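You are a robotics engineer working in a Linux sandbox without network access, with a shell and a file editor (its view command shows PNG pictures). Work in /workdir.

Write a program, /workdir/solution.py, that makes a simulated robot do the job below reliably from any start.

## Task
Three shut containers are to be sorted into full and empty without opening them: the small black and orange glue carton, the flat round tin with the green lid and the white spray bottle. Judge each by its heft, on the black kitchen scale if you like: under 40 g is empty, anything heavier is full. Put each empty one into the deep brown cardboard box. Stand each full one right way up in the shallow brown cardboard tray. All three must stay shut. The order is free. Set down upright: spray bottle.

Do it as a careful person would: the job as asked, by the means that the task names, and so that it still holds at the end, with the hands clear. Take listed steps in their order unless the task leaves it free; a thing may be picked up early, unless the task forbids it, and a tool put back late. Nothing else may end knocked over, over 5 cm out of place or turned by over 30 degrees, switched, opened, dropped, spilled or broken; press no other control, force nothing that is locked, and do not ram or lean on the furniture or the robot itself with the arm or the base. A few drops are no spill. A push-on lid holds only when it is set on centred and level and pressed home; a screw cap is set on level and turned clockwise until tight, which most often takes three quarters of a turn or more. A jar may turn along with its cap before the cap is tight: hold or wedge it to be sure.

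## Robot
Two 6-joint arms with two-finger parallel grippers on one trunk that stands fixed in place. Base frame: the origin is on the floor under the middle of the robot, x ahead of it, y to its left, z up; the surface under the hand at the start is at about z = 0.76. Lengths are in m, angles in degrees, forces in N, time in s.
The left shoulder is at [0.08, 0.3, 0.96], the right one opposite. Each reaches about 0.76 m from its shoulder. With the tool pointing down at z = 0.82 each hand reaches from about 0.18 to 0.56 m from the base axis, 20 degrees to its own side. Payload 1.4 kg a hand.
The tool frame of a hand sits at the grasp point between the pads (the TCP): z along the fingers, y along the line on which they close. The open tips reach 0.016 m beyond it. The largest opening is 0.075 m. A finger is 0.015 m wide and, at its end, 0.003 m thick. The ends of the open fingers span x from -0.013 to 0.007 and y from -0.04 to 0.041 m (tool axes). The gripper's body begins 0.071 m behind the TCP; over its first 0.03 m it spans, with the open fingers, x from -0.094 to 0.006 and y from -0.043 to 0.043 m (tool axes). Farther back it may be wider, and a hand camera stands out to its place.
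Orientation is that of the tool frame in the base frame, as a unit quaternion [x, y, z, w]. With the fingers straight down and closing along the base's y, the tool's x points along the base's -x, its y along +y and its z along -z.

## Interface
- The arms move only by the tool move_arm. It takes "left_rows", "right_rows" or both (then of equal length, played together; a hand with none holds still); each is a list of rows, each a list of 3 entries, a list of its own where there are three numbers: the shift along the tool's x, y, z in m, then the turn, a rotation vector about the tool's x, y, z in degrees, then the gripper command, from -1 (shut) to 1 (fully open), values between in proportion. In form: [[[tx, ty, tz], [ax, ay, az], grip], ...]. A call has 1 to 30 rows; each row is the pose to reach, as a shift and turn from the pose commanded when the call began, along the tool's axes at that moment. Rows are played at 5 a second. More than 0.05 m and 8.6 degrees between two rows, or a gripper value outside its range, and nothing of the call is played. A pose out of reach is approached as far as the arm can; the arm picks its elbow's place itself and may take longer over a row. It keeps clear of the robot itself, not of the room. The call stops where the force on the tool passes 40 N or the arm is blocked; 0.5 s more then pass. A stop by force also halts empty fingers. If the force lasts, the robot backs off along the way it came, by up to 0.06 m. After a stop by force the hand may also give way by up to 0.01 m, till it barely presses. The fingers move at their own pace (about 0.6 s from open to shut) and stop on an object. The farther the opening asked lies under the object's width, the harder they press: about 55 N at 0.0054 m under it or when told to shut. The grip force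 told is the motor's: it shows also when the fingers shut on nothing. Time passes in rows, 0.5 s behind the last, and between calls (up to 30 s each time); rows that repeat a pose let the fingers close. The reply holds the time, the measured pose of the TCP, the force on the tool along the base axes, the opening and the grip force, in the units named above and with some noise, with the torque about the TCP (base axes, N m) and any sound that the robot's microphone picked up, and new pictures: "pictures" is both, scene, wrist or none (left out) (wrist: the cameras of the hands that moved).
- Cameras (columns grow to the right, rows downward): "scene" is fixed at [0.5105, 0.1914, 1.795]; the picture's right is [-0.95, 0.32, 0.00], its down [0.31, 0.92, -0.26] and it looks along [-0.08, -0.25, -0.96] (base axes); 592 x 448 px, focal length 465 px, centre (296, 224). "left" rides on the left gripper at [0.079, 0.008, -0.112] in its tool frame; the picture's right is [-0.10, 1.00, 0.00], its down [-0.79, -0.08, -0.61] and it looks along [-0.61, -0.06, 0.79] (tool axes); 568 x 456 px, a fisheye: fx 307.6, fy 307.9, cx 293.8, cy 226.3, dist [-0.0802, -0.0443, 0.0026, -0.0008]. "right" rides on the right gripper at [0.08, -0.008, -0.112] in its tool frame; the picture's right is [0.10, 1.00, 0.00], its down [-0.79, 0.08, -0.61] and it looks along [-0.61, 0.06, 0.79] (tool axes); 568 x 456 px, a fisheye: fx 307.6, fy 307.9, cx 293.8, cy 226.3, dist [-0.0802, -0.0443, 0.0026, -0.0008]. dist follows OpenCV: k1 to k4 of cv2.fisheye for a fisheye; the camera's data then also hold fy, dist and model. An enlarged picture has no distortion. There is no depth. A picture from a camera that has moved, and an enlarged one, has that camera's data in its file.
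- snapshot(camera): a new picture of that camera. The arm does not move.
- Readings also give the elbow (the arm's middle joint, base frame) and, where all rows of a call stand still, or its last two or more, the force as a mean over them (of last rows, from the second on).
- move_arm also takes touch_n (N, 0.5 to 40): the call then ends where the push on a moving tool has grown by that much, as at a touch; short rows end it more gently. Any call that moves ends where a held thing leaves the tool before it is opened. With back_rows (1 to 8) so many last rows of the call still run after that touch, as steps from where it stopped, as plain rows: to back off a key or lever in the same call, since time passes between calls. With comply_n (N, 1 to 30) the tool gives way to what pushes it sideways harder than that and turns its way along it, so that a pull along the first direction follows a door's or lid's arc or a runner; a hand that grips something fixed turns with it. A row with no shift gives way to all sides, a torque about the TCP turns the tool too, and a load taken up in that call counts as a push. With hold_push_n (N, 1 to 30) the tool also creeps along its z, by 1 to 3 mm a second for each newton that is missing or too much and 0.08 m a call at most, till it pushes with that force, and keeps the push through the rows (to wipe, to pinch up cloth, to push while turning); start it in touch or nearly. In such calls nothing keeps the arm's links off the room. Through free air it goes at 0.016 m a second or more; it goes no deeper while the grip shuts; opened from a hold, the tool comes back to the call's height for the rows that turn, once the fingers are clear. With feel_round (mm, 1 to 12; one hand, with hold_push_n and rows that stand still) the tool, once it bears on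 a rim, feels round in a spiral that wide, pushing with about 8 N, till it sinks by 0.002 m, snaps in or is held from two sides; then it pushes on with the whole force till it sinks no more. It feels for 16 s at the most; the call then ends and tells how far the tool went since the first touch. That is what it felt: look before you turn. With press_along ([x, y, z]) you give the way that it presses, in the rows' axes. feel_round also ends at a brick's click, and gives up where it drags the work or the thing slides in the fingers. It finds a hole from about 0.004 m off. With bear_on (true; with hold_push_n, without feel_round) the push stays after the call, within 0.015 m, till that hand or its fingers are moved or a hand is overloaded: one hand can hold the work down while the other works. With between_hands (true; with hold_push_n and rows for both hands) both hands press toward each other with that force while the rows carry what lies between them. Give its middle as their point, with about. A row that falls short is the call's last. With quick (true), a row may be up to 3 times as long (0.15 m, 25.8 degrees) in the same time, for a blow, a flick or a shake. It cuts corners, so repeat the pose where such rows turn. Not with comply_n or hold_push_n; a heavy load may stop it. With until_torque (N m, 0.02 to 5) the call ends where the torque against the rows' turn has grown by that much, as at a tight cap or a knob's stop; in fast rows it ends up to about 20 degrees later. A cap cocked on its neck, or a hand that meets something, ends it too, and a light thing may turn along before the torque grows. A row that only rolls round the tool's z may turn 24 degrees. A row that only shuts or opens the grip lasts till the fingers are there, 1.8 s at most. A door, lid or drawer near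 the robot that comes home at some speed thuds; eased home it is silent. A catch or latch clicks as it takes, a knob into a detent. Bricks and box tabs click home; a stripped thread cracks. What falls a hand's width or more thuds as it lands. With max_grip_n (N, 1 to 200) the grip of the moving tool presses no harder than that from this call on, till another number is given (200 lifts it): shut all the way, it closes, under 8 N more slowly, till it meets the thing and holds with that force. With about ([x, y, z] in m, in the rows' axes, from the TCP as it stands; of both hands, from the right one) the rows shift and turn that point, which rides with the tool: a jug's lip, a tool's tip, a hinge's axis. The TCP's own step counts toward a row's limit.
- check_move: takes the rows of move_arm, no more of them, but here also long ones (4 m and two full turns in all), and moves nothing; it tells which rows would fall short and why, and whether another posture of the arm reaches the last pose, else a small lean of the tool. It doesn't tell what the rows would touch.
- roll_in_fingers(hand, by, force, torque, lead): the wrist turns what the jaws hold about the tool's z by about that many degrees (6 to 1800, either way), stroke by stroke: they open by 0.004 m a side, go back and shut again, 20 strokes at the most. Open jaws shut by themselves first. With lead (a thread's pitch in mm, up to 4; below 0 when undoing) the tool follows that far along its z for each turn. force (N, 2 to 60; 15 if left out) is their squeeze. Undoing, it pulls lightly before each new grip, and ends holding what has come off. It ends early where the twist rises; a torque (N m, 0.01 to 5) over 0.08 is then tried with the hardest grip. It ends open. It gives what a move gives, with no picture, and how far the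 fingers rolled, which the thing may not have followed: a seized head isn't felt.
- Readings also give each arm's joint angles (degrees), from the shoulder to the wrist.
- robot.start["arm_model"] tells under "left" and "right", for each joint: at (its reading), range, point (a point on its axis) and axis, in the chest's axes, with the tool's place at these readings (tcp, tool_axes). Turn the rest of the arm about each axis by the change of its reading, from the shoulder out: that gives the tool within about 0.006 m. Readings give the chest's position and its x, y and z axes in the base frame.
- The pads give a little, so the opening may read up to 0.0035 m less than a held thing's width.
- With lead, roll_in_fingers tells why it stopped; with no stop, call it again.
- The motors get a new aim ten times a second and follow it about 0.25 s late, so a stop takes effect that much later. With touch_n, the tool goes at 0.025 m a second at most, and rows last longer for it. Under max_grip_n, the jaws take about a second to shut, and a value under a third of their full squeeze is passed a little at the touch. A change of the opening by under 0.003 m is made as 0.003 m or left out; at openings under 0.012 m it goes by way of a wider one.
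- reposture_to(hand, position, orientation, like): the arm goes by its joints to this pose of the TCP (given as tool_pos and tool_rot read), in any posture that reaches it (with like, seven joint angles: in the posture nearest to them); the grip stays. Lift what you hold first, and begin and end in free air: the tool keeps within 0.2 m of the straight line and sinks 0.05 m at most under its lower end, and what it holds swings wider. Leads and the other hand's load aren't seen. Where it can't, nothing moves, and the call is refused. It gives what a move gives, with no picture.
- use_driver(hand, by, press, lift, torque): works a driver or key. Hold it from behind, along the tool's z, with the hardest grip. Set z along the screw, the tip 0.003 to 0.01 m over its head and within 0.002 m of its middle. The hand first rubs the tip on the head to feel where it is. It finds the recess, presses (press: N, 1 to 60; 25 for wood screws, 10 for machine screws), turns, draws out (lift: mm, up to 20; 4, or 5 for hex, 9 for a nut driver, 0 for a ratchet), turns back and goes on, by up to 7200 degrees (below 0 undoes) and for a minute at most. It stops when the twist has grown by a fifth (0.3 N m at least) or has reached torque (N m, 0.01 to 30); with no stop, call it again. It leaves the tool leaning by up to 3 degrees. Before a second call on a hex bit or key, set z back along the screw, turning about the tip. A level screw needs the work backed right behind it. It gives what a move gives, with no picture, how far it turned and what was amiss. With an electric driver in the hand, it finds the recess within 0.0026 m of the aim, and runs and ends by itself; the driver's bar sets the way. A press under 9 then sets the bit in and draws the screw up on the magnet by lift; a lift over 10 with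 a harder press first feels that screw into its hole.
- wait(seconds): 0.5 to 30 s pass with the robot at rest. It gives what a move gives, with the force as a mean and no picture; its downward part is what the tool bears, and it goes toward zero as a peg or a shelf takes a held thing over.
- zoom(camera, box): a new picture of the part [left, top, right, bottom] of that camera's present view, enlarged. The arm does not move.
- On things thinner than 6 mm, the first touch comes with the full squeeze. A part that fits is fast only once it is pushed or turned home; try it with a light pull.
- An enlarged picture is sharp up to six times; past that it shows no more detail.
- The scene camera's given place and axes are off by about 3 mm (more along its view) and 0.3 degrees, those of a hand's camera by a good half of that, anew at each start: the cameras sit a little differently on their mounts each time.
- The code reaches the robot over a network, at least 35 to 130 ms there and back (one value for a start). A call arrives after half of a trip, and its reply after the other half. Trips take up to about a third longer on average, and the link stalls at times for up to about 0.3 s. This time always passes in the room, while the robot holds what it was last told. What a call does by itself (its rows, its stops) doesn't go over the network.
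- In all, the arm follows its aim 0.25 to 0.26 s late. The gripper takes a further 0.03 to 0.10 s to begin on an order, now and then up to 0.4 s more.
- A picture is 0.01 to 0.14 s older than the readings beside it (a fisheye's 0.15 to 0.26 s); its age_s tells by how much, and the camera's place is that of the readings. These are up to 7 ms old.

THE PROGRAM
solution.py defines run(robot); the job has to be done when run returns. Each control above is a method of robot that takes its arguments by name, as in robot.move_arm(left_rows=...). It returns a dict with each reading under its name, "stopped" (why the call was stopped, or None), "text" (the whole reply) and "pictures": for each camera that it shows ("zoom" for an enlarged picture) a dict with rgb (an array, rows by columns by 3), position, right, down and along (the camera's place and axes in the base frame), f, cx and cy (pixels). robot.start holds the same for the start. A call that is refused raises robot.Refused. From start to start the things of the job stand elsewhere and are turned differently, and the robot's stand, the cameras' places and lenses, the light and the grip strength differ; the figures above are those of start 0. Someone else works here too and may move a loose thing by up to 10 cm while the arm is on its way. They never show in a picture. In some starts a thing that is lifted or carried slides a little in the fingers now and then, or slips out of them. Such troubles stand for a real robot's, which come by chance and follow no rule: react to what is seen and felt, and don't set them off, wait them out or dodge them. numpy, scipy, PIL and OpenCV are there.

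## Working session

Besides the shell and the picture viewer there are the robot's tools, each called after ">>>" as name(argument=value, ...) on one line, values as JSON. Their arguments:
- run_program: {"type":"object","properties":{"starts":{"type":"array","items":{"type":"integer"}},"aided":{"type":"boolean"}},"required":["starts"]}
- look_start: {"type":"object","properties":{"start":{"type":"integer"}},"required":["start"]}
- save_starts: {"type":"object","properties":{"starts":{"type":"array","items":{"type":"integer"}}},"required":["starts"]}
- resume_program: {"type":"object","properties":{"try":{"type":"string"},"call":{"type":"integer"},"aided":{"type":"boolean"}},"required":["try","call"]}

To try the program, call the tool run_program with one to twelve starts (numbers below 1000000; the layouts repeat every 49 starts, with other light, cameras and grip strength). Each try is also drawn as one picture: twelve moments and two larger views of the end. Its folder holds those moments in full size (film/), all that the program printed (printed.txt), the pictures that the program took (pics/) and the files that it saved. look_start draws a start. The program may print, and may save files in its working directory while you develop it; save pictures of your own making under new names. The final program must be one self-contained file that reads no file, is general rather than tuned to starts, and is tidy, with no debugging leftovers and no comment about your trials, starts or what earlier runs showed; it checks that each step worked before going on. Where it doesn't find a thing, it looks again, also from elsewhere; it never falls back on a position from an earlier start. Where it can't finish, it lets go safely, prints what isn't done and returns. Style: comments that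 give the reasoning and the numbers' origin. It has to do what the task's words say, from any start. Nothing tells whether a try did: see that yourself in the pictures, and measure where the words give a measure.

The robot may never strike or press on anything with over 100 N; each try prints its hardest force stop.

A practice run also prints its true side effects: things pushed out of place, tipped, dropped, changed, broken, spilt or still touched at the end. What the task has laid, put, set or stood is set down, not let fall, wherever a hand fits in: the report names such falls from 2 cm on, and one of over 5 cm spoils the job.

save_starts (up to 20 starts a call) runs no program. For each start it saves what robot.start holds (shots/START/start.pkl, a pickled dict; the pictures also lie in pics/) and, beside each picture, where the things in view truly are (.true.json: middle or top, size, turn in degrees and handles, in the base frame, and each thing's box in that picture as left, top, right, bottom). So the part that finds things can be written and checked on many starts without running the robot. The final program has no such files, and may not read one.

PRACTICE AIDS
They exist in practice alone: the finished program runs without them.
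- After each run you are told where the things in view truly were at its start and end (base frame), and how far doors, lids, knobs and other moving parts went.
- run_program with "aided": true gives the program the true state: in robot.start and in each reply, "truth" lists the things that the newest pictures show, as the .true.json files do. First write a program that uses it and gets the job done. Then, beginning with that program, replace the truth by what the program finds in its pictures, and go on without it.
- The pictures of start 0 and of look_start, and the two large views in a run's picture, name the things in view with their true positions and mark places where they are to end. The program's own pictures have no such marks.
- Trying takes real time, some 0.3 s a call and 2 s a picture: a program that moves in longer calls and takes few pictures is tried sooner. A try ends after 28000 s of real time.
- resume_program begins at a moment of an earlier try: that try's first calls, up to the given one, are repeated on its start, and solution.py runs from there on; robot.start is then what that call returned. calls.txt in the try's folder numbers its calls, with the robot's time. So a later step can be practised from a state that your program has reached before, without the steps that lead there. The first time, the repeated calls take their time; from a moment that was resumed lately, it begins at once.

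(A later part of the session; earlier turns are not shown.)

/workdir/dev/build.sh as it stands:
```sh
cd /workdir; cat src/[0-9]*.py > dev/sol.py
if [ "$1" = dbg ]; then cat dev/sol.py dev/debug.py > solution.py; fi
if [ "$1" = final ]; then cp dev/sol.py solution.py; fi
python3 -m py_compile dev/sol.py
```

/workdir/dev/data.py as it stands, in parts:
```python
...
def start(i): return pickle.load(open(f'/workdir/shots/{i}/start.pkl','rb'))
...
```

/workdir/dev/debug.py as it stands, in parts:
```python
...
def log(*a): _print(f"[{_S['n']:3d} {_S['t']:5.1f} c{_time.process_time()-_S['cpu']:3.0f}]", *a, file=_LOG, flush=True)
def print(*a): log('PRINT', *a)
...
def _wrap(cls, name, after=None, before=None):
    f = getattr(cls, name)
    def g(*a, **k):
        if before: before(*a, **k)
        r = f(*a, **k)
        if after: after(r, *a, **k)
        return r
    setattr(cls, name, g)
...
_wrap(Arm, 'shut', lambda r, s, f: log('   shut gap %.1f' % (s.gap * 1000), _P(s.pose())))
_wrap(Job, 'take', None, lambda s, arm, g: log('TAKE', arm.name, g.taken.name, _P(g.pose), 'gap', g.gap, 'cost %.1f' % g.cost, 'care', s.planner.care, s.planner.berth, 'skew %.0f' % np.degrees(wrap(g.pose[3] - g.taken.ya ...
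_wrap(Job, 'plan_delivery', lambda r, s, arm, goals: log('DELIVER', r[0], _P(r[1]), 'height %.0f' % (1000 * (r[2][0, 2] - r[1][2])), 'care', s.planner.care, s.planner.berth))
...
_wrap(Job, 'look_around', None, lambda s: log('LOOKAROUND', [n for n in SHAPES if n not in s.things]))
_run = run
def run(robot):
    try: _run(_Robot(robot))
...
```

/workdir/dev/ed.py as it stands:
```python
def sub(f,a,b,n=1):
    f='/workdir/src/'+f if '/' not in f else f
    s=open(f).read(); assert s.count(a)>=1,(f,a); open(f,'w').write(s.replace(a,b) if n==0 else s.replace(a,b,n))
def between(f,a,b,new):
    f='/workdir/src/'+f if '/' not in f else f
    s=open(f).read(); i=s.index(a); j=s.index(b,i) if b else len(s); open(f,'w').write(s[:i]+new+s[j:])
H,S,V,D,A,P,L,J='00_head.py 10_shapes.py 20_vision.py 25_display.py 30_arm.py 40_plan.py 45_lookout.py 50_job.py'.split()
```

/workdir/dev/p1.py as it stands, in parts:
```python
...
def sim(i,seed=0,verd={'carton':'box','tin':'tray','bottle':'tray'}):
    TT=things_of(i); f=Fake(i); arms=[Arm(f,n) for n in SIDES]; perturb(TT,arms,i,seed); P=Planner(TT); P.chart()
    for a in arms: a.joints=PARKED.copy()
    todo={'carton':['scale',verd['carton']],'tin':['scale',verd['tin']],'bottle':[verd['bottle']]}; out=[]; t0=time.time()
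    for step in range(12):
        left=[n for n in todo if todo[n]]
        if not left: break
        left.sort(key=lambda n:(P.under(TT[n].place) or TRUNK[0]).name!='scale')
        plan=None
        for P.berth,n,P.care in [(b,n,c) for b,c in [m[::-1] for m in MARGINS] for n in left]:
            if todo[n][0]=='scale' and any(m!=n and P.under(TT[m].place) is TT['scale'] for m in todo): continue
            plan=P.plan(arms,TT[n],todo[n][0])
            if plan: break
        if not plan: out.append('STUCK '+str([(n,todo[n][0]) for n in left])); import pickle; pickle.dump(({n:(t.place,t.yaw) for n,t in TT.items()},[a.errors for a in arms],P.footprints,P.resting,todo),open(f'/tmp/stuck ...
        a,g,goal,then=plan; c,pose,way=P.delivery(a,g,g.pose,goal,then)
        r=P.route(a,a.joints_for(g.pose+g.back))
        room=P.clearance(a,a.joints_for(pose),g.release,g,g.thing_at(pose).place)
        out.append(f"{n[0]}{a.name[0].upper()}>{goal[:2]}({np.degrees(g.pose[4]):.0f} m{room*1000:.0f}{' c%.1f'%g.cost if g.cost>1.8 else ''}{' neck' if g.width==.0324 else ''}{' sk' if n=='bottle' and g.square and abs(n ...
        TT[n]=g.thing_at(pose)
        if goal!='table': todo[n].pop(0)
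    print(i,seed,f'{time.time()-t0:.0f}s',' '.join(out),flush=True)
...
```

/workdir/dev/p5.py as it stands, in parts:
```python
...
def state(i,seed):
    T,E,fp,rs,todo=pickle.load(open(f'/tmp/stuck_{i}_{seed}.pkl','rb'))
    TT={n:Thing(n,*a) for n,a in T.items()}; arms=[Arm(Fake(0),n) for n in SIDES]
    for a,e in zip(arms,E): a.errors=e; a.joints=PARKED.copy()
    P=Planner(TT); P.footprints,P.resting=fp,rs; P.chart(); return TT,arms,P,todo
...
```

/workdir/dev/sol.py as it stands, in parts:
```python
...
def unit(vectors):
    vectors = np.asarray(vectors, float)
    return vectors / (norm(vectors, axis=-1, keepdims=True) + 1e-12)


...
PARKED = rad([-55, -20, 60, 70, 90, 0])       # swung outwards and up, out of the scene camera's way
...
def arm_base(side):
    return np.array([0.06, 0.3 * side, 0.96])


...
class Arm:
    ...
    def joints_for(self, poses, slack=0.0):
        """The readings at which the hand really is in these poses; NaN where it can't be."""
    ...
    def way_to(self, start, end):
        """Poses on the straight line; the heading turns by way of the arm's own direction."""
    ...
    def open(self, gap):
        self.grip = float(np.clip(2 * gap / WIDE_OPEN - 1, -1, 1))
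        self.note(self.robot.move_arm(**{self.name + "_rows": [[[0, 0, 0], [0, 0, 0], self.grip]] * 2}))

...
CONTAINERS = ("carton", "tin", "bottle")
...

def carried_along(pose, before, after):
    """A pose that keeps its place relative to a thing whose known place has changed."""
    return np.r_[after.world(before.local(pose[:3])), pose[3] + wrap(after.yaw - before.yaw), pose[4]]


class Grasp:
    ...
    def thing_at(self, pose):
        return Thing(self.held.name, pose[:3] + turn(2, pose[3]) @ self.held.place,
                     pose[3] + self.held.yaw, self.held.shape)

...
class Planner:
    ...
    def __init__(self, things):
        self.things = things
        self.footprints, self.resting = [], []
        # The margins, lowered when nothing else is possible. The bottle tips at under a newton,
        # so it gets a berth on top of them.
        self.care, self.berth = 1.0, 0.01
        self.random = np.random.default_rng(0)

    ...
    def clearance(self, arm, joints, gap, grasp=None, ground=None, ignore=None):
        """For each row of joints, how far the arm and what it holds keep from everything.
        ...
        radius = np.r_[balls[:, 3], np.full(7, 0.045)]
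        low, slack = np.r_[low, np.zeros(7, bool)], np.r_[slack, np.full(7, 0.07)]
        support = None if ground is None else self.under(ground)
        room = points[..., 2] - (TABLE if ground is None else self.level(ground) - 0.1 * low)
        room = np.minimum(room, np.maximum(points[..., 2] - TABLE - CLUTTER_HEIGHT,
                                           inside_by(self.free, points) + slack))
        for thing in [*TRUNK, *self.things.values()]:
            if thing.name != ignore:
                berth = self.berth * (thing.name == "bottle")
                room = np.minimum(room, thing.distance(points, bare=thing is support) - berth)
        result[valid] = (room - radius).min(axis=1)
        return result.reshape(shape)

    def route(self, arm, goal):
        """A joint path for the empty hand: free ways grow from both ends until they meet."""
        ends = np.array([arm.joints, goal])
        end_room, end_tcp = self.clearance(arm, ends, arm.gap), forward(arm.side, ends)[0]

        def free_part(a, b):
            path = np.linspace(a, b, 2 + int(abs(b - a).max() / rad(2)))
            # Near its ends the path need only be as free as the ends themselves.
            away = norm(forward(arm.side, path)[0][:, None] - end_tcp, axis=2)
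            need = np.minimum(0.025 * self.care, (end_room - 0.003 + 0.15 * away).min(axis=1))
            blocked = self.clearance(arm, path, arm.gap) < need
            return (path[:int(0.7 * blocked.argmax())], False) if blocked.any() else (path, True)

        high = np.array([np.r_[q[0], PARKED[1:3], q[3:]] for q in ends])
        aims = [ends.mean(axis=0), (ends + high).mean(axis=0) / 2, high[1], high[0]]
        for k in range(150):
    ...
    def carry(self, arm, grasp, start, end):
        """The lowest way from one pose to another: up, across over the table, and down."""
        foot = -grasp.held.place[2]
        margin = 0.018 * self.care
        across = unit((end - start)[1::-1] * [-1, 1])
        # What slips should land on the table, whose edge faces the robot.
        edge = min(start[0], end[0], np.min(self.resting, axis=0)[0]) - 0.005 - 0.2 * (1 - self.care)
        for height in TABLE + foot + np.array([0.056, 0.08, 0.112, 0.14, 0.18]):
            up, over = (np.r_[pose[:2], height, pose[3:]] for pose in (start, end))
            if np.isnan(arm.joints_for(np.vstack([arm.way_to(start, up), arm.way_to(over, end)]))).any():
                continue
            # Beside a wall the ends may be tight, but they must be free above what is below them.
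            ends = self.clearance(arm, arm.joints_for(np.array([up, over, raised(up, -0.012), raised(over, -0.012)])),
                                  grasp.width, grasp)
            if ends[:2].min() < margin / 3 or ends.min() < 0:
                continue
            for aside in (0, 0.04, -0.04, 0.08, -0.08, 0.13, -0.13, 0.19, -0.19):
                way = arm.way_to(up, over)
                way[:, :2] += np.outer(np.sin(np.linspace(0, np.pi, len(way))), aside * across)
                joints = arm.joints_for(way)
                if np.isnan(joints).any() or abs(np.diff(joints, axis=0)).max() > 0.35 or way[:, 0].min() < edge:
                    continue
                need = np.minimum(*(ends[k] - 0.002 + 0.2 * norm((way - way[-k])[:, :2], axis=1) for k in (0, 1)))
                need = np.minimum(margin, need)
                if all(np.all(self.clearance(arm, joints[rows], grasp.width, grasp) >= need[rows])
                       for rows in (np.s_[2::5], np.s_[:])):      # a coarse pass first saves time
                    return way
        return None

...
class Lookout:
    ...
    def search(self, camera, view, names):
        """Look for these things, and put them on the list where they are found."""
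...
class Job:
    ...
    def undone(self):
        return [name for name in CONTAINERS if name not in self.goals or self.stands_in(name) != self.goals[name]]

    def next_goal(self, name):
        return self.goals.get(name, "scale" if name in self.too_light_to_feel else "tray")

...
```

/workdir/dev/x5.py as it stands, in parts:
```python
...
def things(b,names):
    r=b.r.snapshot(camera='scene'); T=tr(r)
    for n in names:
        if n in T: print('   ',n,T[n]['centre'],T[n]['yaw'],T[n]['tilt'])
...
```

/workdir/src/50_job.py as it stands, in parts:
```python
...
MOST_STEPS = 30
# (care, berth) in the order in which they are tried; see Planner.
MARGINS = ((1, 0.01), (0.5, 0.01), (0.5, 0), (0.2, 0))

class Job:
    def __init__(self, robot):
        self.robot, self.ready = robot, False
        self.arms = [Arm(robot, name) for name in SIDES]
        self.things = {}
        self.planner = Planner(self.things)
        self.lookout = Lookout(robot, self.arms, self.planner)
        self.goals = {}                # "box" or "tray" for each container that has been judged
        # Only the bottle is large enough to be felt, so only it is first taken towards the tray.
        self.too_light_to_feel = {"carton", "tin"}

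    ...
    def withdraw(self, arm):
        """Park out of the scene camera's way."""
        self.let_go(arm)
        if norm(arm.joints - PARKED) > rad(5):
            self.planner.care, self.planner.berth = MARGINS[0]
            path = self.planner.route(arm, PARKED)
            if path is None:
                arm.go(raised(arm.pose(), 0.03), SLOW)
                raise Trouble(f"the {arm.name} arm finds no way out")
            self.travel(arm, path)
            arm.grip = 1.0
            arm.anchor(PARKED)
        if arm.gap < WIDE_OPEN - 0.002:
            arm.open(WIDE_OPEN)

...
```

```bash
cd /workdir/dev; export OMP_NUM_THREADS=1 OPENBLAS_NUM_THREADS=1; python3 - <<'E'
from ed import *
sub(P,'''        # The margins, lowered when nothing else is possible. The bottle tips at under a newton,
        # so it gets a berth on top of them.
        self.care, self.berth = 1.0, 0.01
''','''        self.care, self.berths = MARGINS[0]
''')
sub(P,'''

def carried_along(''','''# How widely to keep off things, in the order in which it is tried: a factor on all margins, and
# extra berths. The bottle tips at under a newton; the box's rim would only flex at a graze.
MARGINS = ((1, {"bottle": 0.01}), (0.5, {"bottle": 0.01}), (0.5, {}), (0.2, {}), (0.2, {"box": -0.005}))


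def carried_along(''')
sub(P,'''                berth = self.berth * (thing.name == "bottle")
''','''                berth = self.berths.get(thing.name, 0)
''')
sub(P,'''    def route(self, arm, goal):
        """A joint path for the empty hand: free ways grow from both ends until they meet."""
''','''    def route(self, arm, goal):
        """A joint path for the empty hand, with as wide a margin as there is one with."""
        paths = (self.grow_route(arm, goal, 0.025 * care) for care in (1, 0.5, 0.2) if care >= self.care)
        return next((path for path in paths if path is not None), None)

    def grow_route(self, arm, goal, margin):
        """Free ways grow from both ends towards random postures until they meet."""
''')
sub(P,"np.minimum(0.025 * self.care, (end_room","np.minimum(margin, (end_room")
sub(P,'''            if np.isnan(arm.joints_for(np.vstack([arm.way_to(start, up), arm.way_to(over, end)]))).any():
                continue
''','''            if np.isnan(arm.joints_for(up)).any():      # at full stretch it can only rise by coming nearer
                up[:2] += 0.35 * (height - start[2]) * unit(arm_base(arm.side)[:2] - start[:2])
                rise = arm.joints_for(arm.way_to(start, up)[1:])
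                if self.clearance(arm, rise, grasp.width, grasp, grasp.thing_at(start).place).min() < margin / 3:
                    continue
            if np.isnan(arm.joints_for(np.vstack([arm.way_to(start, up), arm.way_to(over, end)]))).any():
                continue
''')
between(J,'# (care, berth) in the order','\n\nclass Job','')
sub(J,'self.planner.berth','self.planner.berths',0)
sub(J,'''            self.planner.care, self.planner.berths = MARGINS[0]
            path = self.planner.route(arm, PARKED)''','''            self.planner.care, self.planner.berths = 0.2, MARGINS[0][1]
            path = self.planner.route(arm, PARKED)''')
sub('/workdir/dev/debug.py','s.planner.berth','"".join(s.planner.berths) or "-"',0)
sub('/workdir/dev/p1.py',"P.berth,n","P.berths,n"); sub('/workdir/dev/p1.py',"{' NOBERTH' if P.berth==0 else ''}","{' NOBERTH' if not P.berths else ' GRAZE' if 'box' in P.berths else ''}")
E
sh build.sh; sed -n 1,12p ../src/50_job.py; python3 p1.py "[0,4,29,10,26]" "[1,3,5,6,7]"
```

```text
# ---------------------------------------------------------------------------------------------
# The job
# ---------------------------------------------------------------------------------------------

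# Metres a row (at 5 rows a second). The soft arm swings wide of a fast path by centimetres.
FAST, CARRYING, SLOW = 0.04, 0.02, 0.008
SURELY_HEAVY = 2.5                 # N: well over both 40 g and what the joints' friction can feign
PAYLOAD = 13.7                     # N, from the robot's description
MOST_STEPS = 30


class Job:
0 1 6s cR>sc(-10 m20) cR>bo(-10 m10) bL>tr(75 m20) tR>sc(45 m14 c3.2 LOW GRAZE) tR>ta(25 m17) tL>tr(45 m9)
4 1 2s cR>sc(0 m23) cR>bo(10 m10) tL>ta(45 m14 c1.9) tR>sc(31 m16) tR>tr(45 m9) bR>tr(88 m20 c2.5 sk)
29 1 2s cR>sc(30 m22) cR>bo(30 m10) tR>sc(45 m14) tR>ta(25 m17) tL>tr(25 m17) bR>tr(100 m20 c3.7 neck)
10 1 3s cR>sc(10 m23) cR>bo(10 m10) tR>sc(38 m15) tR>ta(25 m17) tL>tr(25 m17) bR>ta(88 m50 c2.8 sk) bL>tr(60 m20 c2.3 sk)
26 1 3s cR>sc(40 m21 c2.8) cR>bo(20 m10) tR>sc(38 m15) tR>ta(25 m17) tL>tr(25 m17) bL>tr(60 m20 c2.3 sk)
0 3 6s cR>sc(-10 m20) cR>bo(-10 m10) bL>tr(75 m20) tL>ta(45 m14 c3.5 LOW NOBERTH) tR>sc(25 m17) tR>ta(25 m17) tL>tr(38 m9)
4 3 3s cR>sc(0 m22) cR>bo(30 m10) tL>ta(45 m14 c1.9) tR>sc(25 m17) tR>ta(25 m17) tL>tr(25 m17) bR>tr(88 m21 c4.2 sk)
29 3 2s cR>sc(20 m23) cR>bo(20 m10) tR>sc(38 m15) tR>ta(25 m17) tL>tr(25 m17) bR>tr(100 m20 c3.7 neck)
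10 3 4s cR>sc(10 m23) cR>bo(10 m10) tR>sc(38 m15) tR>ta(25 m17) tL>tr(25 m17) bR>ta(88 m50 c3.0 sk) bL>tr(60 m20 c2.3 sk)
26 3 3s cR>sc(40 m21 c2.1) cR>bo(20 m10) tR>sc(38 m15) tR>ta(25 m17) tL>tr(25 m17) bL>tr(60 m20 c2.4 sk)
0 5 8s cR>sc(20 m23 c2.1) cR>bo(20 m10) bL>tr(60 m21) tR>sc(25 m17 c2.5 LOW) tR>ta(25 m17) tR>tr(45 m9)
4 5 2s cR>sc(10 m23) cR>bo(10 m10) tL>ta(45 m14 c2.0) tR>sc(25 m17) tR>tr(45 m14) bR>tr(88 m17 c2.5 sk)
29 5 2s cR>sc(20 m23) cR>bo(20 m10) tR>sc(38 m15) tR>ta(25 m17) tL>tr(25 m17) bL>ta(100 m37 c3.7 neck) bL>tr(88 m21 c2.3 sk)
10 5 3s cR>sc(10 m23) cR>bo(10 m10) tR>sc(38 m15) tR>ta(25 m17) tL>tr(25 m17) bR>ta(88 m50 c2.9 sk) bL>tr(60 m20 c2.3 sk)
26 5 3s cR>sc(40 m21 c2.0) cR>bo(20 m10) tR>sc(38 m15) tR>ta(25 m17) tL>tr(25 m17) bR>tr(100 m21 c6.3 neck)
0 6 7s cR>sc(-10 m20) cR>bo(-10 m10) bL>tr(75 m20) tR>sc(25 m17 c3.8 LOW) tR>ta(25 m17) tL>tr(45 m7)
4 6 3s cR>sc(0 m23) cR>bo(20 m10) tL>ta(45 m14 c2.1) tR>sc(18 m17) tR>ta(25 m17) tL>tr(25 m17) bR>tr(88 m20 c3.0 sk)
29 6 2s cR>sc(30 m22) cR>bo(30 m10) tR>sc(45 m14) tR>ta(25 m17) tL>tr(25 m17) bR>tr(100 m20 c3.8 neck)
10 6 2s cR>sc(10 m23) cR>bo(20 m10) tR>sc(31 m16) tR>ta(25 m17) tL>tr(25 m17) bR>tr(100 m15 c6.5 neck)
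26 6 3s cR>sc(40 m21 c2.6) cR>bo(20 m10) tR>sc(38 m15) tR>ta(25 m17) tL>tr(25 m17) bR>tr(100 m21 c6.3 neck)
0 7 2s cR>sc(-10 m20) cR>bo(20 m10) bL>tr(60 m21) tR>sc(25 m17 c2.2 LOW) tR>tr(45 m5)
4 7 23s cR>sc(10 m23) cR>bo(20 m10) bR>tr(88 m20 c3.0 sk) tL>ta(45 m14 c2.2 LOW) tR>sc(25 m17) tR>ta(25 m17) tL>tr(45 m6)
29 7 2s cR>sc(30 m22) cR>bo(30 m10) tR>sc(45 m14) tR>ta(25 m17) tL>tr(25 m17) bR>tr(100 m20 c3.7 neck)
10 7 2s cR>sc(-20 m17 c2.1) cR>bo(30 m10) tR>sc(38 m15) tR>ta(25 m17) tL>tr(25 m17) bR>tr(100 m15 c4.6 neck)
26 7 3s cR>sc(40 m21 c2.8) cR>bo(20 m10) tR>sc(38 m15) tR>ta(25 m17) tL>tr(31 m16) bR>tr(100 m21 c4.7 neck)
```

```bash
cd /workdir/dev; python3 - <<'E'
from ed import *
sub('/workdir/dev/debug.py',"_run = run\n","""def _dump(s):
    _pickle.dump(({n: (t.place, t.yaw) for n, t in s.things.items()}, [a.errors for a in s.arms], s.planner.footprints, s.planner.resting,
                  {n: [s.next_goal(n)] * (n in s.undone()) for n in CONTAINERS}), open(f"s{_S['n']:03d}.pkl", 'wb'))
_wrap(Job, 'move_next', None, _dump)
_run = run
""")
sub('/workdir/dev/p5.py',"open(f'/tmp/stuck_{i}_{seed}.pkl','rb')","open(i if isinstance(i,str) else f'/tmp/stuck_{i}_{seed}.pkl','rb')")
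E
cat > sum.py <<'E'
import sys,glob,re,os
for d in sorted(glob.glob('/workdir/runs/*_start*')):
    if int(os.path.basename(d)[:3])>=int(sys.argv[1]) and int(os.path.basename(d)[:3])<=int(sys.argv[2] if len(sys.argv)>2 else 999) and os.path.exists(d+'/log.txt'):
        L=open(d+'/log.txt').read().split('\n'); out=[]
        for l in L:
            m=re.search(r'\] (TAKE (\w)\w+ (\w)\w+ \[.*? (\S+) *\] gap (\S+) cost (\S+) care (\S+) \S+ skew (\S+)|DELIVER (\w\w)|PRINT (Trying.*|Not done.*)|LOSE (\w+)|LOOKAROUND (.*)|SOUND (.*)|Traceback)',l)
            if not m: continue
            if m[2]: out.append(f"{m[3]}{m[2].upper()}{float(m[4]):.0f}"+(f"/sk{m[8]}" if m[3]=='b' else '')+('!' if m[7]!='1' else ''))
            elif m[9]: out.append('>'+m[9]+('!' if 'care 1' not in l else ''))
            else: out.append('<<'+l[1:4].strip()+' '+m[1][:70].replace('PRINT Trying again: ','')+'>>')
        print(os.path.basename(d),' '.join(out).replace(' >','>'),L[-2][:17])
E
sh build.sh dbg
```

```text
(no output)
```

>>> run_program(starts=[0,4,9,10,11,14,16,25,26,29,38,47], aided=true)

```text
start 0: the program ran to its end; ended at 968 s after 490 calls; force stops 0; side effects: none; picture: runs/028_start0/film.png
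truly, at the start (base frame, m): glue box middle [0.405, -0.13, 0.773], turned 92.0 degrees; packing box middle [0.53, -0.27, 0.802], turned 90.0 degrees; needle tin middle [0.6, -0.1, 0.768], turned 90.0 degrees; carton lid top [0.587, 0.18, 0.764], turned -89.0 degrees; spray bottle middle [0.623, 0.0, 0.895], turned 180.0 degrees; glue box flap middle [0.407, -0.18, 0.777], turned to 90.0 degrees (shut 90.0, open 0.0); box lid middle [0.587, 0.18, 0.772], turned -89.0 degrees; kitchen scale middle [0.53, -0.52, 0.769], turned -90.0 degrees; kitchen scale tare button middle [0.444, -0.575, 0.779], slid to -0.0 (shut 0.0, open 0.002); tin lid middle [0.6, -0.1, 0.774], turned 90.0 degrees; mixing cup middle [0.7, 0.25, 0.781], turned 90.0 degrees; slotted base middle [0.72, -0.36, 0.763], turned 94.0 degrees; glue cap middle [0.77, 0.306, 0.771], turned -144.0 degrees; spray bottle trigger middle [0.659, 0.0, 0.985], turned to -0.0 degrees (shut 0.0, open 20.0); napkin holder middle [0.765, -0.125, 0.797], turned 93.0 degrees; napkin holder middle [0.765, 0.125, 0.797], turned 88.0 degrees
truly, at the end (base frame, m): glue box middle [0.525, -0.292, 0.777], turned -90.0 degrees; packing box middle [0.527, -0.27, 0.802], turned 89.0 degrees; needle tin middle [0.6, -0.1, 0.768], turned 90.0 degrees; carton lid top [0.587, 0.18, 0.764], turned -90.0 degrees; spray bottle middle [0.59, 0.223, 0.899], turned 136.0 degrees
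truly, parts that move: glue box flap turns from 90 (shut) to 0 (open) degrees: 90 at the start, 90 to 90 on the way, 90 at the end; kitchen scale tare button slides from 0 (shut) to 2 (open) mm: -0 at the start, -0 to -0 on the way, -0 at the end; spray bottle trigger turns from 0 (shut) to 20 (open) degrees: -0 at the start, -0 to -0 on the way, -0 at the end
calls 490 time 967.9 cpu 77

start 4: the program ran to its end; ended at 452 s after 266 calls; force stops 0; side effects: none; picture: runs/028_start4/film.png
truly, at the start (base frame, m): glue box middle [0.409, -0.004, 0.773], turned 97.0 degrees; packing box middle [0.581, -0.171, 0.802], turned 6.0 degrees; carton lid top [0.505, 0.235, 0.764], turned 104.0 degrees; spray bottle middle [0.682, 0.09, 0.895], turned 78.0 degrees; kitchen scale middle [0.53, -0.47, 0.769], turned -90.0 degrees; kitchen scale tare button middle [0.444, -0.525, 0.779], slid to -0.0 (shut 0.0, open 0.002); glue box flap middle [0.416, -0.054, 0.777], turned to 90.0 degrees (shut 90.0, open 0.0); tin lid middle [0.6, -0.05, 0.774], turned 90.0 degrees; slotted base middle [0.72, -0.31, 0.763], turned 94.0 degrees; box lid middle [0.505, 0.235, 0.772], turned 104.0 degrees; engraved panel middle [0.758, -0.473, 0.761], turned 96.0 degrees; napkin holder middle [0.765, -0.075, 0.797], turned 93.0 degrees
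truly, at the end (base frame, m): glue box middle [0.562, -0.177, 0.777], turned -175.0 degrees; packing box middle [0.581, -0.171, 0.802], turned 6.0 degrees; needle tin middle [0.519, 0.172, 0.771], turned 106.0 degrees; carton lid top [0.505, 0.235, 0.764], turned 104.0 degrees; spray bottle middle [0.503, 0.297, 0.899], turned 75.0 degrees
truly, parts that move: kitchen scale tare button slides from 0 (shut) to 2 (open) mm: -0 at the start, -0 to -0 on the way, -0 at the end; glue box flap turns from 90 (shut) to 0 (open) degrees: 90 at the start, 90 to 90 on the way, 90 at the end; spray bottle trigger turns from 0 (shut) to 20 (open) degrees: -0 at the start, -0 to -0 on the way, -0 at the end
calls 266 time 450.9 cpu 44

start 9: the program ran to its end; ended at 426 s after 249 calls; force stops 0; side effects: none; picture: runs/028_start9/film.png
truly, at the start (base frame, m): glue box middle [0.449, -0.009, 0.773], turned 9.0 degrees; packing box middle [0.577, -0.138, 0.802], turned -3.0 degrees; carton lid top [0.522, 0.303, 0.764], turned 159.0 degrees; spray bottle middle [0.493, 0.131, 0.895], turned 22.0 degrees; kitchen scale tare button middle [0.444, -0.475, 0.779], slid to -0.0 (shut 0.0, open 0.002); kitchen scale middle [0.53, -0.42, 0.769], turned -90.0 degrees; spray bottle trigger middle [0.459, 0.117, 0.985], turned to -0.0 degrees (shut 0.0, open 20.0); glue box flap middle [0.399, -0.017, 0.777], turned to 90.0 degrees (shut 90.0, open 0.0); slotted base middle [0.72, -0.26, 0.763], turned 94.0 degrees; tin lid middle [0.6, 0.0, 0.774], turned 90.0 degrees; box lid middle [0.522, 0.303, 0.772], turned 159.0 degrees; engraved panel middle [0.758, -0.423, 0.761], turned 96.0 degrees; plain panel middle [0.748, -0.547, 0.761], turned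 85.0 degrees
truly, at the end (base frame, m): glue box middle [0.545, -0.131, 0.777], turned -3.0 degrees; packing box middle [0.577, -0.138, 0.802], turned -3.0 degrees; needle tin middle [0.462, 0.326, 0.771], turned -165.0 degrees; carton lid top [0.522, 0.303, 0.764], turned 159.0 degrees; spray bottle middle [0.571, 0.28, 0.899], turned 24.0 degrees
truly, parts that move: kitchen scale tare button slides from 0 (shut) to 2 (open) mm: -0 at the start, -0 to -0 on the way, -0 at the end; spray bottle trigger turns from 0 (shut) to 20 (open) degrees: -0 at the start, -0 to -0 on the way, -0 at the end; glue box flap turns from 90 (shut) to 0 (open) degrees: 90 at the start, 90 to 90 on the way, 90 at the end
calls 249 time 426.2 cpu 43

start 10: the program ran to its end; ended at 437 s after 267 calls; force stops 0; side effects: none; picture: runs/028_start10/film.png
truly, at the start (base frame, m): glue box middle [0.437, -0.034, 0.773], turned -87.0 degrees; packing box middle [0.515, -0.247, 0.802], turned -1.0 degrees; needle tin middle [0.6, -0.1, 0.768], turned 90.0 degrees; carton lid top [0.486, 0.307, 0.764], turned 95.0 degrees; spray bottle middle [0.687, -0.121, 0.895], turned 82.0 degrees; box lid middle [0.486, 0.307, 0.772], turned 95.0 degrees; kitchen scale middle [0.53, -0.52, 0.769], turned -90.0 degrees; kitchen scale tare button middle [0.444, -0.575, 0.779], slid to -0.0 (shut 0.0, open 0.002); glue box flap middle [0.434, 0.016, 0.777], turned to 90.0 degrees (shut 90.0, open 0.0); tin lid middle [0.6, -0.1, 0.774], turned 90.0 degrees; mixing cup middle [0.7, 0.25, 0.781], turned 90.0 degrees; spray bottle trigger middle [0.682, -0.158, 0.985], turned to -0.0 degrees (shut 0.0, open 20.0); slotted base middle [0.72, -0.36, 0.763],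 turned 94.0 degrees; glue cap middle [0.77, 0.306, 0.771], turned -144.0 degrees; napkin holder middle [0.765, 0.125, 0.797], turned 88.0 degrees; napkin holder middle [0.765, -0.125, 0.797], turned 93.0 degrees
truly, at the end (base frame, m): glue box middle [0.489, -0.247, 0.777], turned 179.0 degrees; packing box middle [0.515, -0.247, 0.802], turned -1.0 degrees; needle tin middle [0.49, 0.259, 0.771], turned 143.0 degrees; carton lid top [0.485, 0.307, 0.764], turned 96.0 degrees; spray bottle middle [0.472, 0.349, 0.899], turned 159.0 degrees; spray bottle trigger middle [0.507, 0.336, 0.989], turned to -0.0 degrees (shut 0.0, open 20.0)
truly, parts that move: kitchen scale tare button slides from 0 (shut) to 2 (open) mm: -0 at the start, -0 to -0 on the way, -0 at the end; glue box flap turns from 90 (shut) to 0 (open) degrees: 90 at the start, 90 to 90 on the way, 90 at the end; spray bottle trigger turns from 0 (shut) to 20 (open) degrees: -0 at the start, -0 to -0 on the way, -0 at the end
calls 267 time 435.8 cpu 31

start 11: the program ran to its end; ended at 488 s after 259 calls; force stops 0; side effects: none; picture: runs/028_start11/film.png
truly, at the start (base frame, m): glue box middle [0.449, 0.108, 0.773], turned 107.0 degrees; packing box middle [0.44, -0.159, 0.802], turned -8.0 degrees; carton lid top [0.453, 0.315, 0.764], turned 87.0 degrees; spray bottle middle [0.597, 0.109, 0.895], turned -127.0 degrees; kitchen scale middle [0.48, -0.42, 0.769], turned -90.0 degrees; kitchen scale tare button middle [0.394, -0.475, 0.779], slid to -0.0 (shut 0.0, open 0.002); slotted base middle [0.67, -0.26, 0.763], turned 94.0 degrees; box lid middle [0.453, 0.315, 0.772], turned 87.0 degrees; tin lid middle [0.55, 0.0, 0.774], turned 90.0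 degrees; engraved panel middle [0.708, -0.423, 0.761], turned 96.0 degrees; glue box flap middle [0.464, 0.06, 0.777], turned to 90.0 degrees (shut 90.0, open 0.0); plain panel middle [0.698, -0.547, 0.761], turned 85.0 degrees; napkin holder middle [0.715, -0.025, 0.797], turned 93.0 degrees
truly, at the end (base frame, m): glue box middle [0.431, -0.159, 0.777], turned -6.0 degrees; packing box middle [0.44, -0.159, 0.802], turned -7.0 degrees; needle tin middle [0.452, 0.384, 0.771], turned 27.0 degrees; carton lid top [0.453, 0.315, 0.764], turned 87.0 degrees; spray bottle middle [0.457, 0.274, 0.899], turned -123.0 degrees
truly, parts that move: kitchen scale tare button slides from 0 (shut) to 2 (open) mm: -0 at the start, -0 to -0 on the way, -0 at the end; glue box flap turns from 90 (shut) to 0 (open) degrees: 90 at the start, 90 to 90 on the way, 90 at the end; spray bottle trigger turns from 0 (shut) to 20 (open) degrees: -0 at the start, -0 to -0 on the way, -0 at the end
calls 259 time 487.5 cpu 81

start 14: the program ran to its end; ended at 453 s after 271 calls; force stops 0; side effects: none; picture: runs/028_start14/film.png
truly, at the start (base frame, m): glue box middle [0.547, 0.035, 0.773], turned 98.0 degrees; packing box middle [0.515, -0.255, 0.802], turned -166.0 degrees; carton lid top [0.555, 0.324, 0.764], turned -33.0 degrees; spray bottle middle [0.679, 0.091, 0.895], turned -149.0 degrees; kitchen scale tare button middle [0.494, -0.525, 0.779], slid to -0.0 (shut 0.0, open 0.002); kitchen scale middle [0.58, -0.47, 0.769], turned -90.0 degrees; glue box flap middle [0.555, -0.015, 0.777], turned to 90.0 degrees (shut 90.0, open 0.0); tin lid middle [0.65, -0.05, 0.774], turned 90.0 degrees; slotted base middle [0.77, -0.31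, 0.763], turned 94.0 degrees
truly, at the end (base frame, m): glue box middle [0.518, -0.255, 0.777], turned -165.0 degrees; packing box middle [0.515, -0.255, 0.802], turned -166.0 degrees; needle tin middle [0.495, 0.363, 0.771], turned 102.0 degrees; carton lid top [0.556, 0.324, 0.764], turned -33.0 degrees; spray bottle middle [0.606, 0.296, 0.899], turned -169.0 degrees
truly, parts that move: kitchen scale tare button slides from 0 (shut) to 2 (open) mm: -0 at the start, -0 to -0 on the way, -0 at the end; glue box flap turns from 90 (shut) to 0 (open) degrees: 90 at the start, 90 to 90 on the way, 90 at the end; spray bottle trigger turns from 0 (shut) to 20 (open) degrees: -0 at the start, -0 to -0 on the way, -0 at the end
calls 271 time 453.2 cpu 39

start 16: the program ran to its end; ended at 405 s after 238 calls; force stops 0; side effects: none; picture: runs/028_start16/film.png
truly, at the start (base frame, m): glue box middle [0.447, 0.0, 0.773], turned -180.0 degrees; packing box middle [0.39, -0.212, 0.802], turned -84.0 degrees; needle tin middle [0.55, -0.05, 0.768], turned 90.0 degrees; carton lid top [0.465, 0.34, 0.764], turned -64.0 degrees; spray bottle middle [0.445, 0.127, 0.895], turned 45.0 degrees; spray bottle trigger middle [0.419, 0.101, 0.985], turned to -0.0 degrees (shut 0.0, open 20.0); kitchen scale middle [0.48, -0.47, 0.769], turned -90.0 degrees; kitchen scale tare button middle [0.394, -0.525, 0.779], slid to -0.0 (shut 0.0, open 0.002); slotted base middle [0.67, -0.31, 0.763], turned 94.0 degrees; tin lid middle [0.55, -0.05, 0.774], turned 90.0 degrees; glue box flap middle [0.497, 0.0, 0.777], turned to 90.0 degrees (shut 90.0, open 0.0); engraved panel middle [0.708, -0.473, 0.761], turned 96.0 degrees; napkin holder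 middle [0.715, -0.075, 0.797], turned 93.0 degrees; box lid middle [0.465, 0.34, 0.772], turned -64.0 degrees; plain panel middle [0.698, -0.597, 0.761], turned 85.0 degrees
truly, at the end (base frame, m): glue box middle [0.391, -0.223, 0.777], turned 97.0 degrees; packing box middle [0.39, -0.212, 0.802], turned -83.0 degrees; needle tin middle [0.488, 0.284, 0.771], turned -139.0 degrees; carton lid top [0.465, 0.34, 0.764], turned -64.0 degrees; spray bottle middle [0.439, 0.372, 0.899], turned -18.0 degrees; spray bottle trigger middle [0.404, 0.384, 0.989], turned to -0.0 degrees (shut 0.0, open 20.0)
truly, parts that move: spray bottle trigger turns from 0 (shut) to 20 (open) degrees: -0 at the start, -0 to -0 on the way, -0 at the end; kitchen scale tare button slides from 0 (shut) to 2 (open) mm: -0 at the start, -0 to -0 on the way, -0 at the end; glue box flap turns from 90 (shut) to 0 (open) degrees: 90 at the start, 90 to 90 on the way, 90 at the end
calls 238 time 404.6 cpu 49

start 25: the program ran to its end; ended at 381 s after 227 calls; force stops 0; side effects: none; picture: runs/028_start25/film.png
truly, at the start (base frame, m): glue box middle [0.4, -0.198, 0.773], turned 161.0 degrees; packing box middle [0.453, -0.325, 0.802], turned -178.0 degrees; needle tin middle [0.5, -0.1, 0.768], turned 90.0 degrees; carton lid top [0.429, 0.263, 0.764], turned -113.0 degrees; spray bottle middle [0.388, 0.022, 0.895], turned -104.0 degrees; box lid middle [0.429, 0.263, 0.772], turned -113.0 degrees; glue box flap middle [0.448, -0.214, 0.777], turned to 90.0 degrees (shut 90.0, open 0.0); mixing cup middle [0.6, 0.25, 0.781], turned 90.0 degrees; kitchen scale middle [0.43, -0.52, 0.769], turned -90.0 degrees; tin lid middle [0.5, -0.1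, 0.774], turned 90.0 degrees; slotted base middle [0.62, -0.36, 0.763], turned 94.0 degrees; glue cap middle [0.67, 0.306, 0.771], turned -144.0 degrees; kitchen scale tare button middle [0.344, -0.575, 0.779], slid to -0.0 (shut 0.0, open 0.002); glue tube middle [0.707, 0.325, 0.766], turned -144.0 degrees; napkin holder middle [0.665, 0.125, 0.797], turned 88.0 degrees; napkin holder middle [0.665, -0.125, 0.797], turned 93.0 degrees
truly, at the end (base frame, m): glue box middle [0.46, -0.324, 0.777], turned -177.0 degrees; packing box middle [0.453, -0.325, 0.802], turned -178.0 degrees; needle tin middle [0.397, 0.203, 0.771], turned 123.0 degrees; carton lid top [0.429, 0.263, 0.764], turned -113.0 degrees; spray bottle middle [0.451, 0.316, 0.899], turned -143.0 degrees
truly, parts that move: glue box flap turns from 90 (shut) to 0 (open) degrees: 90 at the start, 90 to 90 on the way, 90 at the end; kitchen scale tare button slides from 0 (shut) to 2 (open) mm: -0 at the start, -0 to -0 on the way, -0 at the end; spray bottle trigger turns from 0 (shut) to 20 (open) degrees: -0 at the start, -0 to -0 on the way, -0 at the end
calls 227 time 380.6 cpu 43

start 26: the program ran to its end; ended at 476 s after 278 calls; force stops 0; side effects: none; picture: runs/028_start26/film.png
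truly, at the start (base frame, m): glue box middle [0.493, 0.066, 0.773], turned -8.0 degrees; packing box middle [0.539, -0.289, 0.802], turned -158.0 degrees; needle tin middle [0.6, -0.1, 0.768], turned 90.0 degrees; carton lid top [0.56, 0.243, 0.764], turned -78.0 degrees; spray bottle middle [0.648, -0.003, 0.895], turned 2.0 degrees; box lid middle [0.56, 0.243, 0.772], turned -78.0 degrees; glue box flap middle [0.443, 0.073, 0.777], turned to 90.0 degrees (shut 90.0, open 0.0); kitchen scale middle [0.53, -0.52, 0.769], turned -90.0 degrees; kitchen scale tare button middle [0.444, -0.575, 0.779], slid to -0.0 (shut 0.0, open 0.002); tin lid middle [0.6, -0.1, 0.774], turned 90.0 degrees; mixing cup middle [0.7, 0.25, 0.781], turned 90.0 degrees; slotted base middle [0.72, -0.36, 0.763], turned 94.0 degrees; spray bottle trigger middle [0.611, -0.004, 0.985], turned to -0.0 degrees (shut 0.0, open 20.0); glue cap middle [0.77, 0.306, 0.771], turned -144.0 degrees; napkin holder middle [0.765, -0.125, 0.797], turned 93.0 degrees; napkin holder middle [0.765, 0.125, 0.797], turned 88.0 degrees
truly, at the end (base frame, m): glue box middle [0.508, -0.302, 0.777], turned 22.0 degrees; packing box middle [0.539, -0.289, 0.802], turned -158.0 degrees; needle tin middle [0.569, 0.198, 0.771], turned 104.0 degrees; spray bottle middle [0.554, 0.275, 0.899], turned -34.0 degrees
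truly, parts that move: glue box flap turns from 90 (shut) to 0 (open) degrees: 90 at the start, 90 to 90 on the way, 90 at the end; kitchen scale tare button slides from 0 (shut) to 2 (open) mm: -0 at the start, -0 to -0 on the way, -0 at the end; spray bottle trigger turns from 0 (shut) to 20 (open) degrees: -0 at the start, -0 to -0 on the way, -0 at the end
calls 278 time 474.8 cpu 48

start 29: the program ran to its end; ended at 454 s after 281 calls; force stops 0; side effects: none; picture: runs/028_start29/film.png
truly, at the start (base frame, m): glue box middle [0.46, -0.009, 0.773], turned 56.0 degrees; packing box middle [0.564, -0.238, 0.802], turned 21.0 degrees; needle tin middle [0.65, -0.05, 0.768], turned 90.0 degrees; carton lid top [0.481, 0.289, 0.764], turned -88.0 degrees; spray bottle middle [0.741, 0.0, 0.895], turned 90.0 degrees; box lid middle [0.481, 0.289, 0.772], turned -88.0 degrees; kitchen scale tare button middle [0.494, -0.525, 0.779], slid to -0.0 (shut 0.0, open 0.002); glue box flap middle [0.432, -0.052, 0.777], turned to 90.0 degrees (shut 90.0, open 0.0); kitchen scale middle [0.58, -0.47, 0.769], turned -90.0 degrees; mixing cup middle [0.75, 0.3, 0.781], turned 90.0 degrees; tin lid middle [0.65, -0.05, 0.774], turned 90.0 degrees; slotted base middle [0.77, -0.31, 0.763], turned 94.0 degrees; glue cap middle [0.82, 0.356, 0.771], turned -144.0 degrees; spray bottle trigger middle [0.741, -0.036, 0.985], turned to -0.0 degrees (shut 0.0, open 20.0); napkin holder middle [0.815, 0.175, 0.797], turned 88.0 degrees
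truly, at the end (base frame, m): glue box middle [0.531, -0.25, 0.777], turned 21.0 degrees; packing box middle [0.564, -0.238, 0.802], turned 21.0 degrees; needle tin middle [0.483, 0.243, 0.771], turned 137.0 degrees; carton lid top [0.481, 0.292, 0.764], turned -88.0 degrees; spray bottle middle [0.472, 0.337, 0.899], turned 141.0 degrees
truly, parts that move: kitchen scale tare button slides from 0 (shut) to 2 (open) mm: -0 at the start, -0 to -0 on the way, -0 at the end; glue box flap turns from 90 (shut) to 0 (open) degrees: 90 at the start, 90 to 90 on the way, 90 at the end; spray bottle trigger turns from 0 (shut) to 20 (open) degrees: -0 at the start, -0 to -0 on the way, -0 at the end
calls 281 time 451.3 cpu 59

start 38: the program ran to its end; ended at 464 s after 268 calls; force stops 0; side effects: none; picture: runs/028_start38/film.png
truly, at the start (base frame, m): glue box middle [0.379, -0.002, 0.773], turned -144.0 degrees; packing box middle [0.533, -0.22, 0.802], turned -178.0 degrees; needle tin middle [0.55, -0.1, 0.768], turned 90.0 degrees; carton lid top [0.481, 0.247, 0.764], turned 105.0 degrees; spray bottle middle [0.614, 0.024, 0.895], turned 48.0 degrees; box lid middle [0.481, 0.247, 0.772], turned 105.0 degrees; kitchen scale middle [0.48, -0.52, 0.769], turned -90.0 degrees; tin lid middle [0.55, -0.1, 0.774], turned 90.0 degrees; mixing cup middle [0.65, 0.25, 0.781], turned 90.0 degrees; kitchen scale tare button middle [0.394, -0.575, 0.779], slid to -0.0 (shut 0.0, open 0.002); glue box flap middle [0.419, 0.028, 0.777], turned to 90.0 degrees (shut 90.0, open 0.0); slotted base middle [0.67, -0.36, 0.763], turned 94.0 degrees; glue cap middle [0.72, 0.306, 0.771], turned -144.0 degrees; spray bottle trigger middle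 [0.59, -0.003, 0.985], turned to -0.0 degrees (shut 0.0, open 20.0); napkin holder middle [0.715, 0.125, 0.797], turned 88.0 degrees; napkin holder middle [0.715, -0.125, 0.797], turned 93.0 degrees
truly, at the end (base frame, m): glue box middle [0.541, -0.221, 0.777], turned -178.0 degrees; packing box middle [0.533, -0.22, 0.802], turned -178.0 degrees; needle tin middle [0.451, 0.308, 0.771], turned 76.0 degrees; carton lid top [0.481, 0.247, 0.764], turned 105.0 degrees; spray bottle middle [0.498, 0.182, 0.899], turned 46.0 degrees
truly, parts that move: kitchen scale tare button slides from 0 (shut) to 2 (open) mm: -0 at the start, -0 to -0 on the way, -0 at the end; glue box flap turns from 90 (shut) to 0 (open) degrees: 90 at the start, 90 to 90 on the way, 90 at the end; spray bottle trigger turns from 0 (shut) to 20 (open) degrees: -0 at the start, -0 to -0 on the way, -0 at the end
calls 268 time 463.4 cpu 39

start 47: the program ran to its end; ended at 519 s after 339 calls; force stops 0; side effects: none; picture: runs/028_start47/film.png
truly, at the start (base frame, m): glue box middle [0.391, 0.017, 0.773], turned -133.0 degrees; packing box middle [0.462, -0.207, 0.802], turned -161.0 degrees; needle tin middle [0.55, -0.05, 0.768], turned 90.0 degrees; carton lid top [0.49, 0.345, 0.764], turned -84.0 degrees; spray bottle middle [0.613, 0.076, 0.895], turned -106.0 degrees; box lid middle [0.49, 0.345, 0.772], turned -84.0 degrees; kitchen scale middle [0.48, -0.47, 0.769], turned -90.0 degrees; kitchen scale tare button middle [0.394, -0.525, 0.779], slid to -0.0 (shut 0.0, open 0.002); glue box flap middle [0.425, 0.054, 0.777], turned to 90.0 degrees (shut 90.0, open 0.0); mixing cup middle [0.65, 0.3, 0.781], turned 90.0 degrees; slotted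 base middle [0.67, -0.31, 0.763], turned 94.0 degrees; tin lid middle [0.55, -0.05, 0.774], turned 90.0 degrees; spray bottle trigger middle [0.623, 0.112, 0.985], turned to -0.0 degrees (shut 0.0, open 20.0); glue cap middle [0.72, 0.356, 0.771], turned -144.0 degrees; napkin holder middle [0.715, 0.175, 0.797], turned 88.0 degrees; engraved panel middle [0.708, -0.473, 0.761], turned 96.0 degrees
truly, at the end (base frame, m): glue box middle [0.473, -0.205, 0.777], turned -161.0 degrees; packing box middle [0.462, -0.207, 0.802], turned -161.0 degrees; needle tin middle [0.494, 0.296, 0.771], turned 140.0 degrees; carton lid top [0.491, 0.345, 0.764], turned -84.0 degrees; spray bottle middle [0.488, 0.39, 0.899], turned -39.0 degrees; spray bottle trigger middle [0.459, 0.413, 0.989], turned to -0.0 degrees (shut 0.0, open 20.0)
truly, parts that move: kitchen scale tare button slides from 0 (shut) to 2 (open) mm: -0 at the start, -0 to -0 on the way, -0 at the end; glue box flap turns from 90 (shut) to 0 (open) degrees: 90 at the start, 90 to 90 on the way, 90 at the end; spray bottle trigger turns from 0 (shut) to 20 (open) degrees: -0 at the start, -0 to -0 on the way, -0 at the end
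calls 339 time 518.1 cpu 35
```

```bash
cd /workdir; python3 dev/sum.py 28 | cut -c1-900
```

```text
028_start0 cR-10>sc cR30>bo bL75/sk-180>tr tR25! <<172 LOSE tin>> <<172 the tin isn't where it was.>> tR31! <<184 LOSE tin>> <<184 the tin isn't where it was.>> tR31! <<196 LOSE tin>> <<196 the tin isn't where it was.>> tR31! <<208 LOSE tin>> <<208 the tin isn't where it was.>> tR31! <<220 LOSE tin>> <<220 the tin isn't where it was.>> tR31! <<232 LOSE tin>> <<232 the tin isn't where it was.>> tR31! <<244 LOSE tin>> <<244 the tin isn't where it was.>> tR31! <<256 LOSE tin>> <<256 the tin isn't where it was.>> tR31! <<268 LOSE tin>> <<268 the tin isn't where it was.>> tR31! <<280 LOSE tin>> <<280 the tin isn't where it was.>> tR31! <<292 LOSE tin>> <<292 the tin isn't where it was.>> tR25! <<304 LOSE tin>> <<304 the tin isn't where it was.>> tR31! <<316 LOSE tin>> <<316 the tin isn't where it was.>> tR31! <<328 LOSE tin>> <<328 the tin isn't where it was.>> tR31! <<340 LOSE tin>> <<340 th
028_start10 cR-20>sc cR30>bo tR38>sc tR25>ta tL25>tr bR100/sk-106>tr [267 435.8 c 31] 
028_start11 cL20>ta cR10>sc cR0>bo bR75/sk-180>tr tR25>sc tR25!>ta tL38!>tr! [259 487.5 c 81] 
028_start14 cL50>ta cR20>sc cR20>bo tR38>sc tR25>ta tL18>tr bL75/sk170>tr [271 453.2 c 39] 
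028_start16 cR10>sc cR10>bo tR25>sc bL60/sk-10>tr tR25>ta tL45>tr [238 404.6 c 49] 
028_start25 <<37 LOOKAROUND ['scale']>> cR40>sc cR0 <<72 LOSE carton>> <<72 the carton isn't where it was.>> <<75 LOOKAROUND ['carton']>> cR0>bo tR25>sc bR88/sk-180>tr tR31>tr [227 380.6 c 43] 
028_start26 cR40>sc>sc cR20>bo tR38>sc tR25>ta <<150 the right arm was stopped in row 5 (right hand): t>> tR25>ta tL31>tr bL60/sk-20>tr [278 474.8 c 48] 
028_start29 cR20 <<40 LOSE carton>> <<40 the carton isn't where it was.>> cR30>sc cR30>bo tR38>sc tR25>ta tL25>tr bR100/sk-96>tr [281 451.3 c 59] 
028_start38 cR10>sc cR10>bo bR60/sk0>tr tL45>ta tR25>sc tR25>ta tL31>tr [268 463.4 c 39] 
028_start4 cR0>sc cR10>bo tL45>ta tR25>sc tR45>tr bR88/sk-20>tr [266 450.9 c 44] 
028_start47 cR10>sc cR10>bo tR45>sc tR25>ta tL25>tr bR75/sk-180>ta <<188 the bottle has slipped out.>> bR75/sk-180>ta bL60/sk20>tr [339 518.1 c 35] 
028_start9 cR10 <<38 LOSE carton>> <<38 the carton isn't where it was.>> tR38>sc>sc bL60/sk0>tr tR25>ta cR30>sc cR10>bo tL38>tr [249 426.2 c 43] 
```

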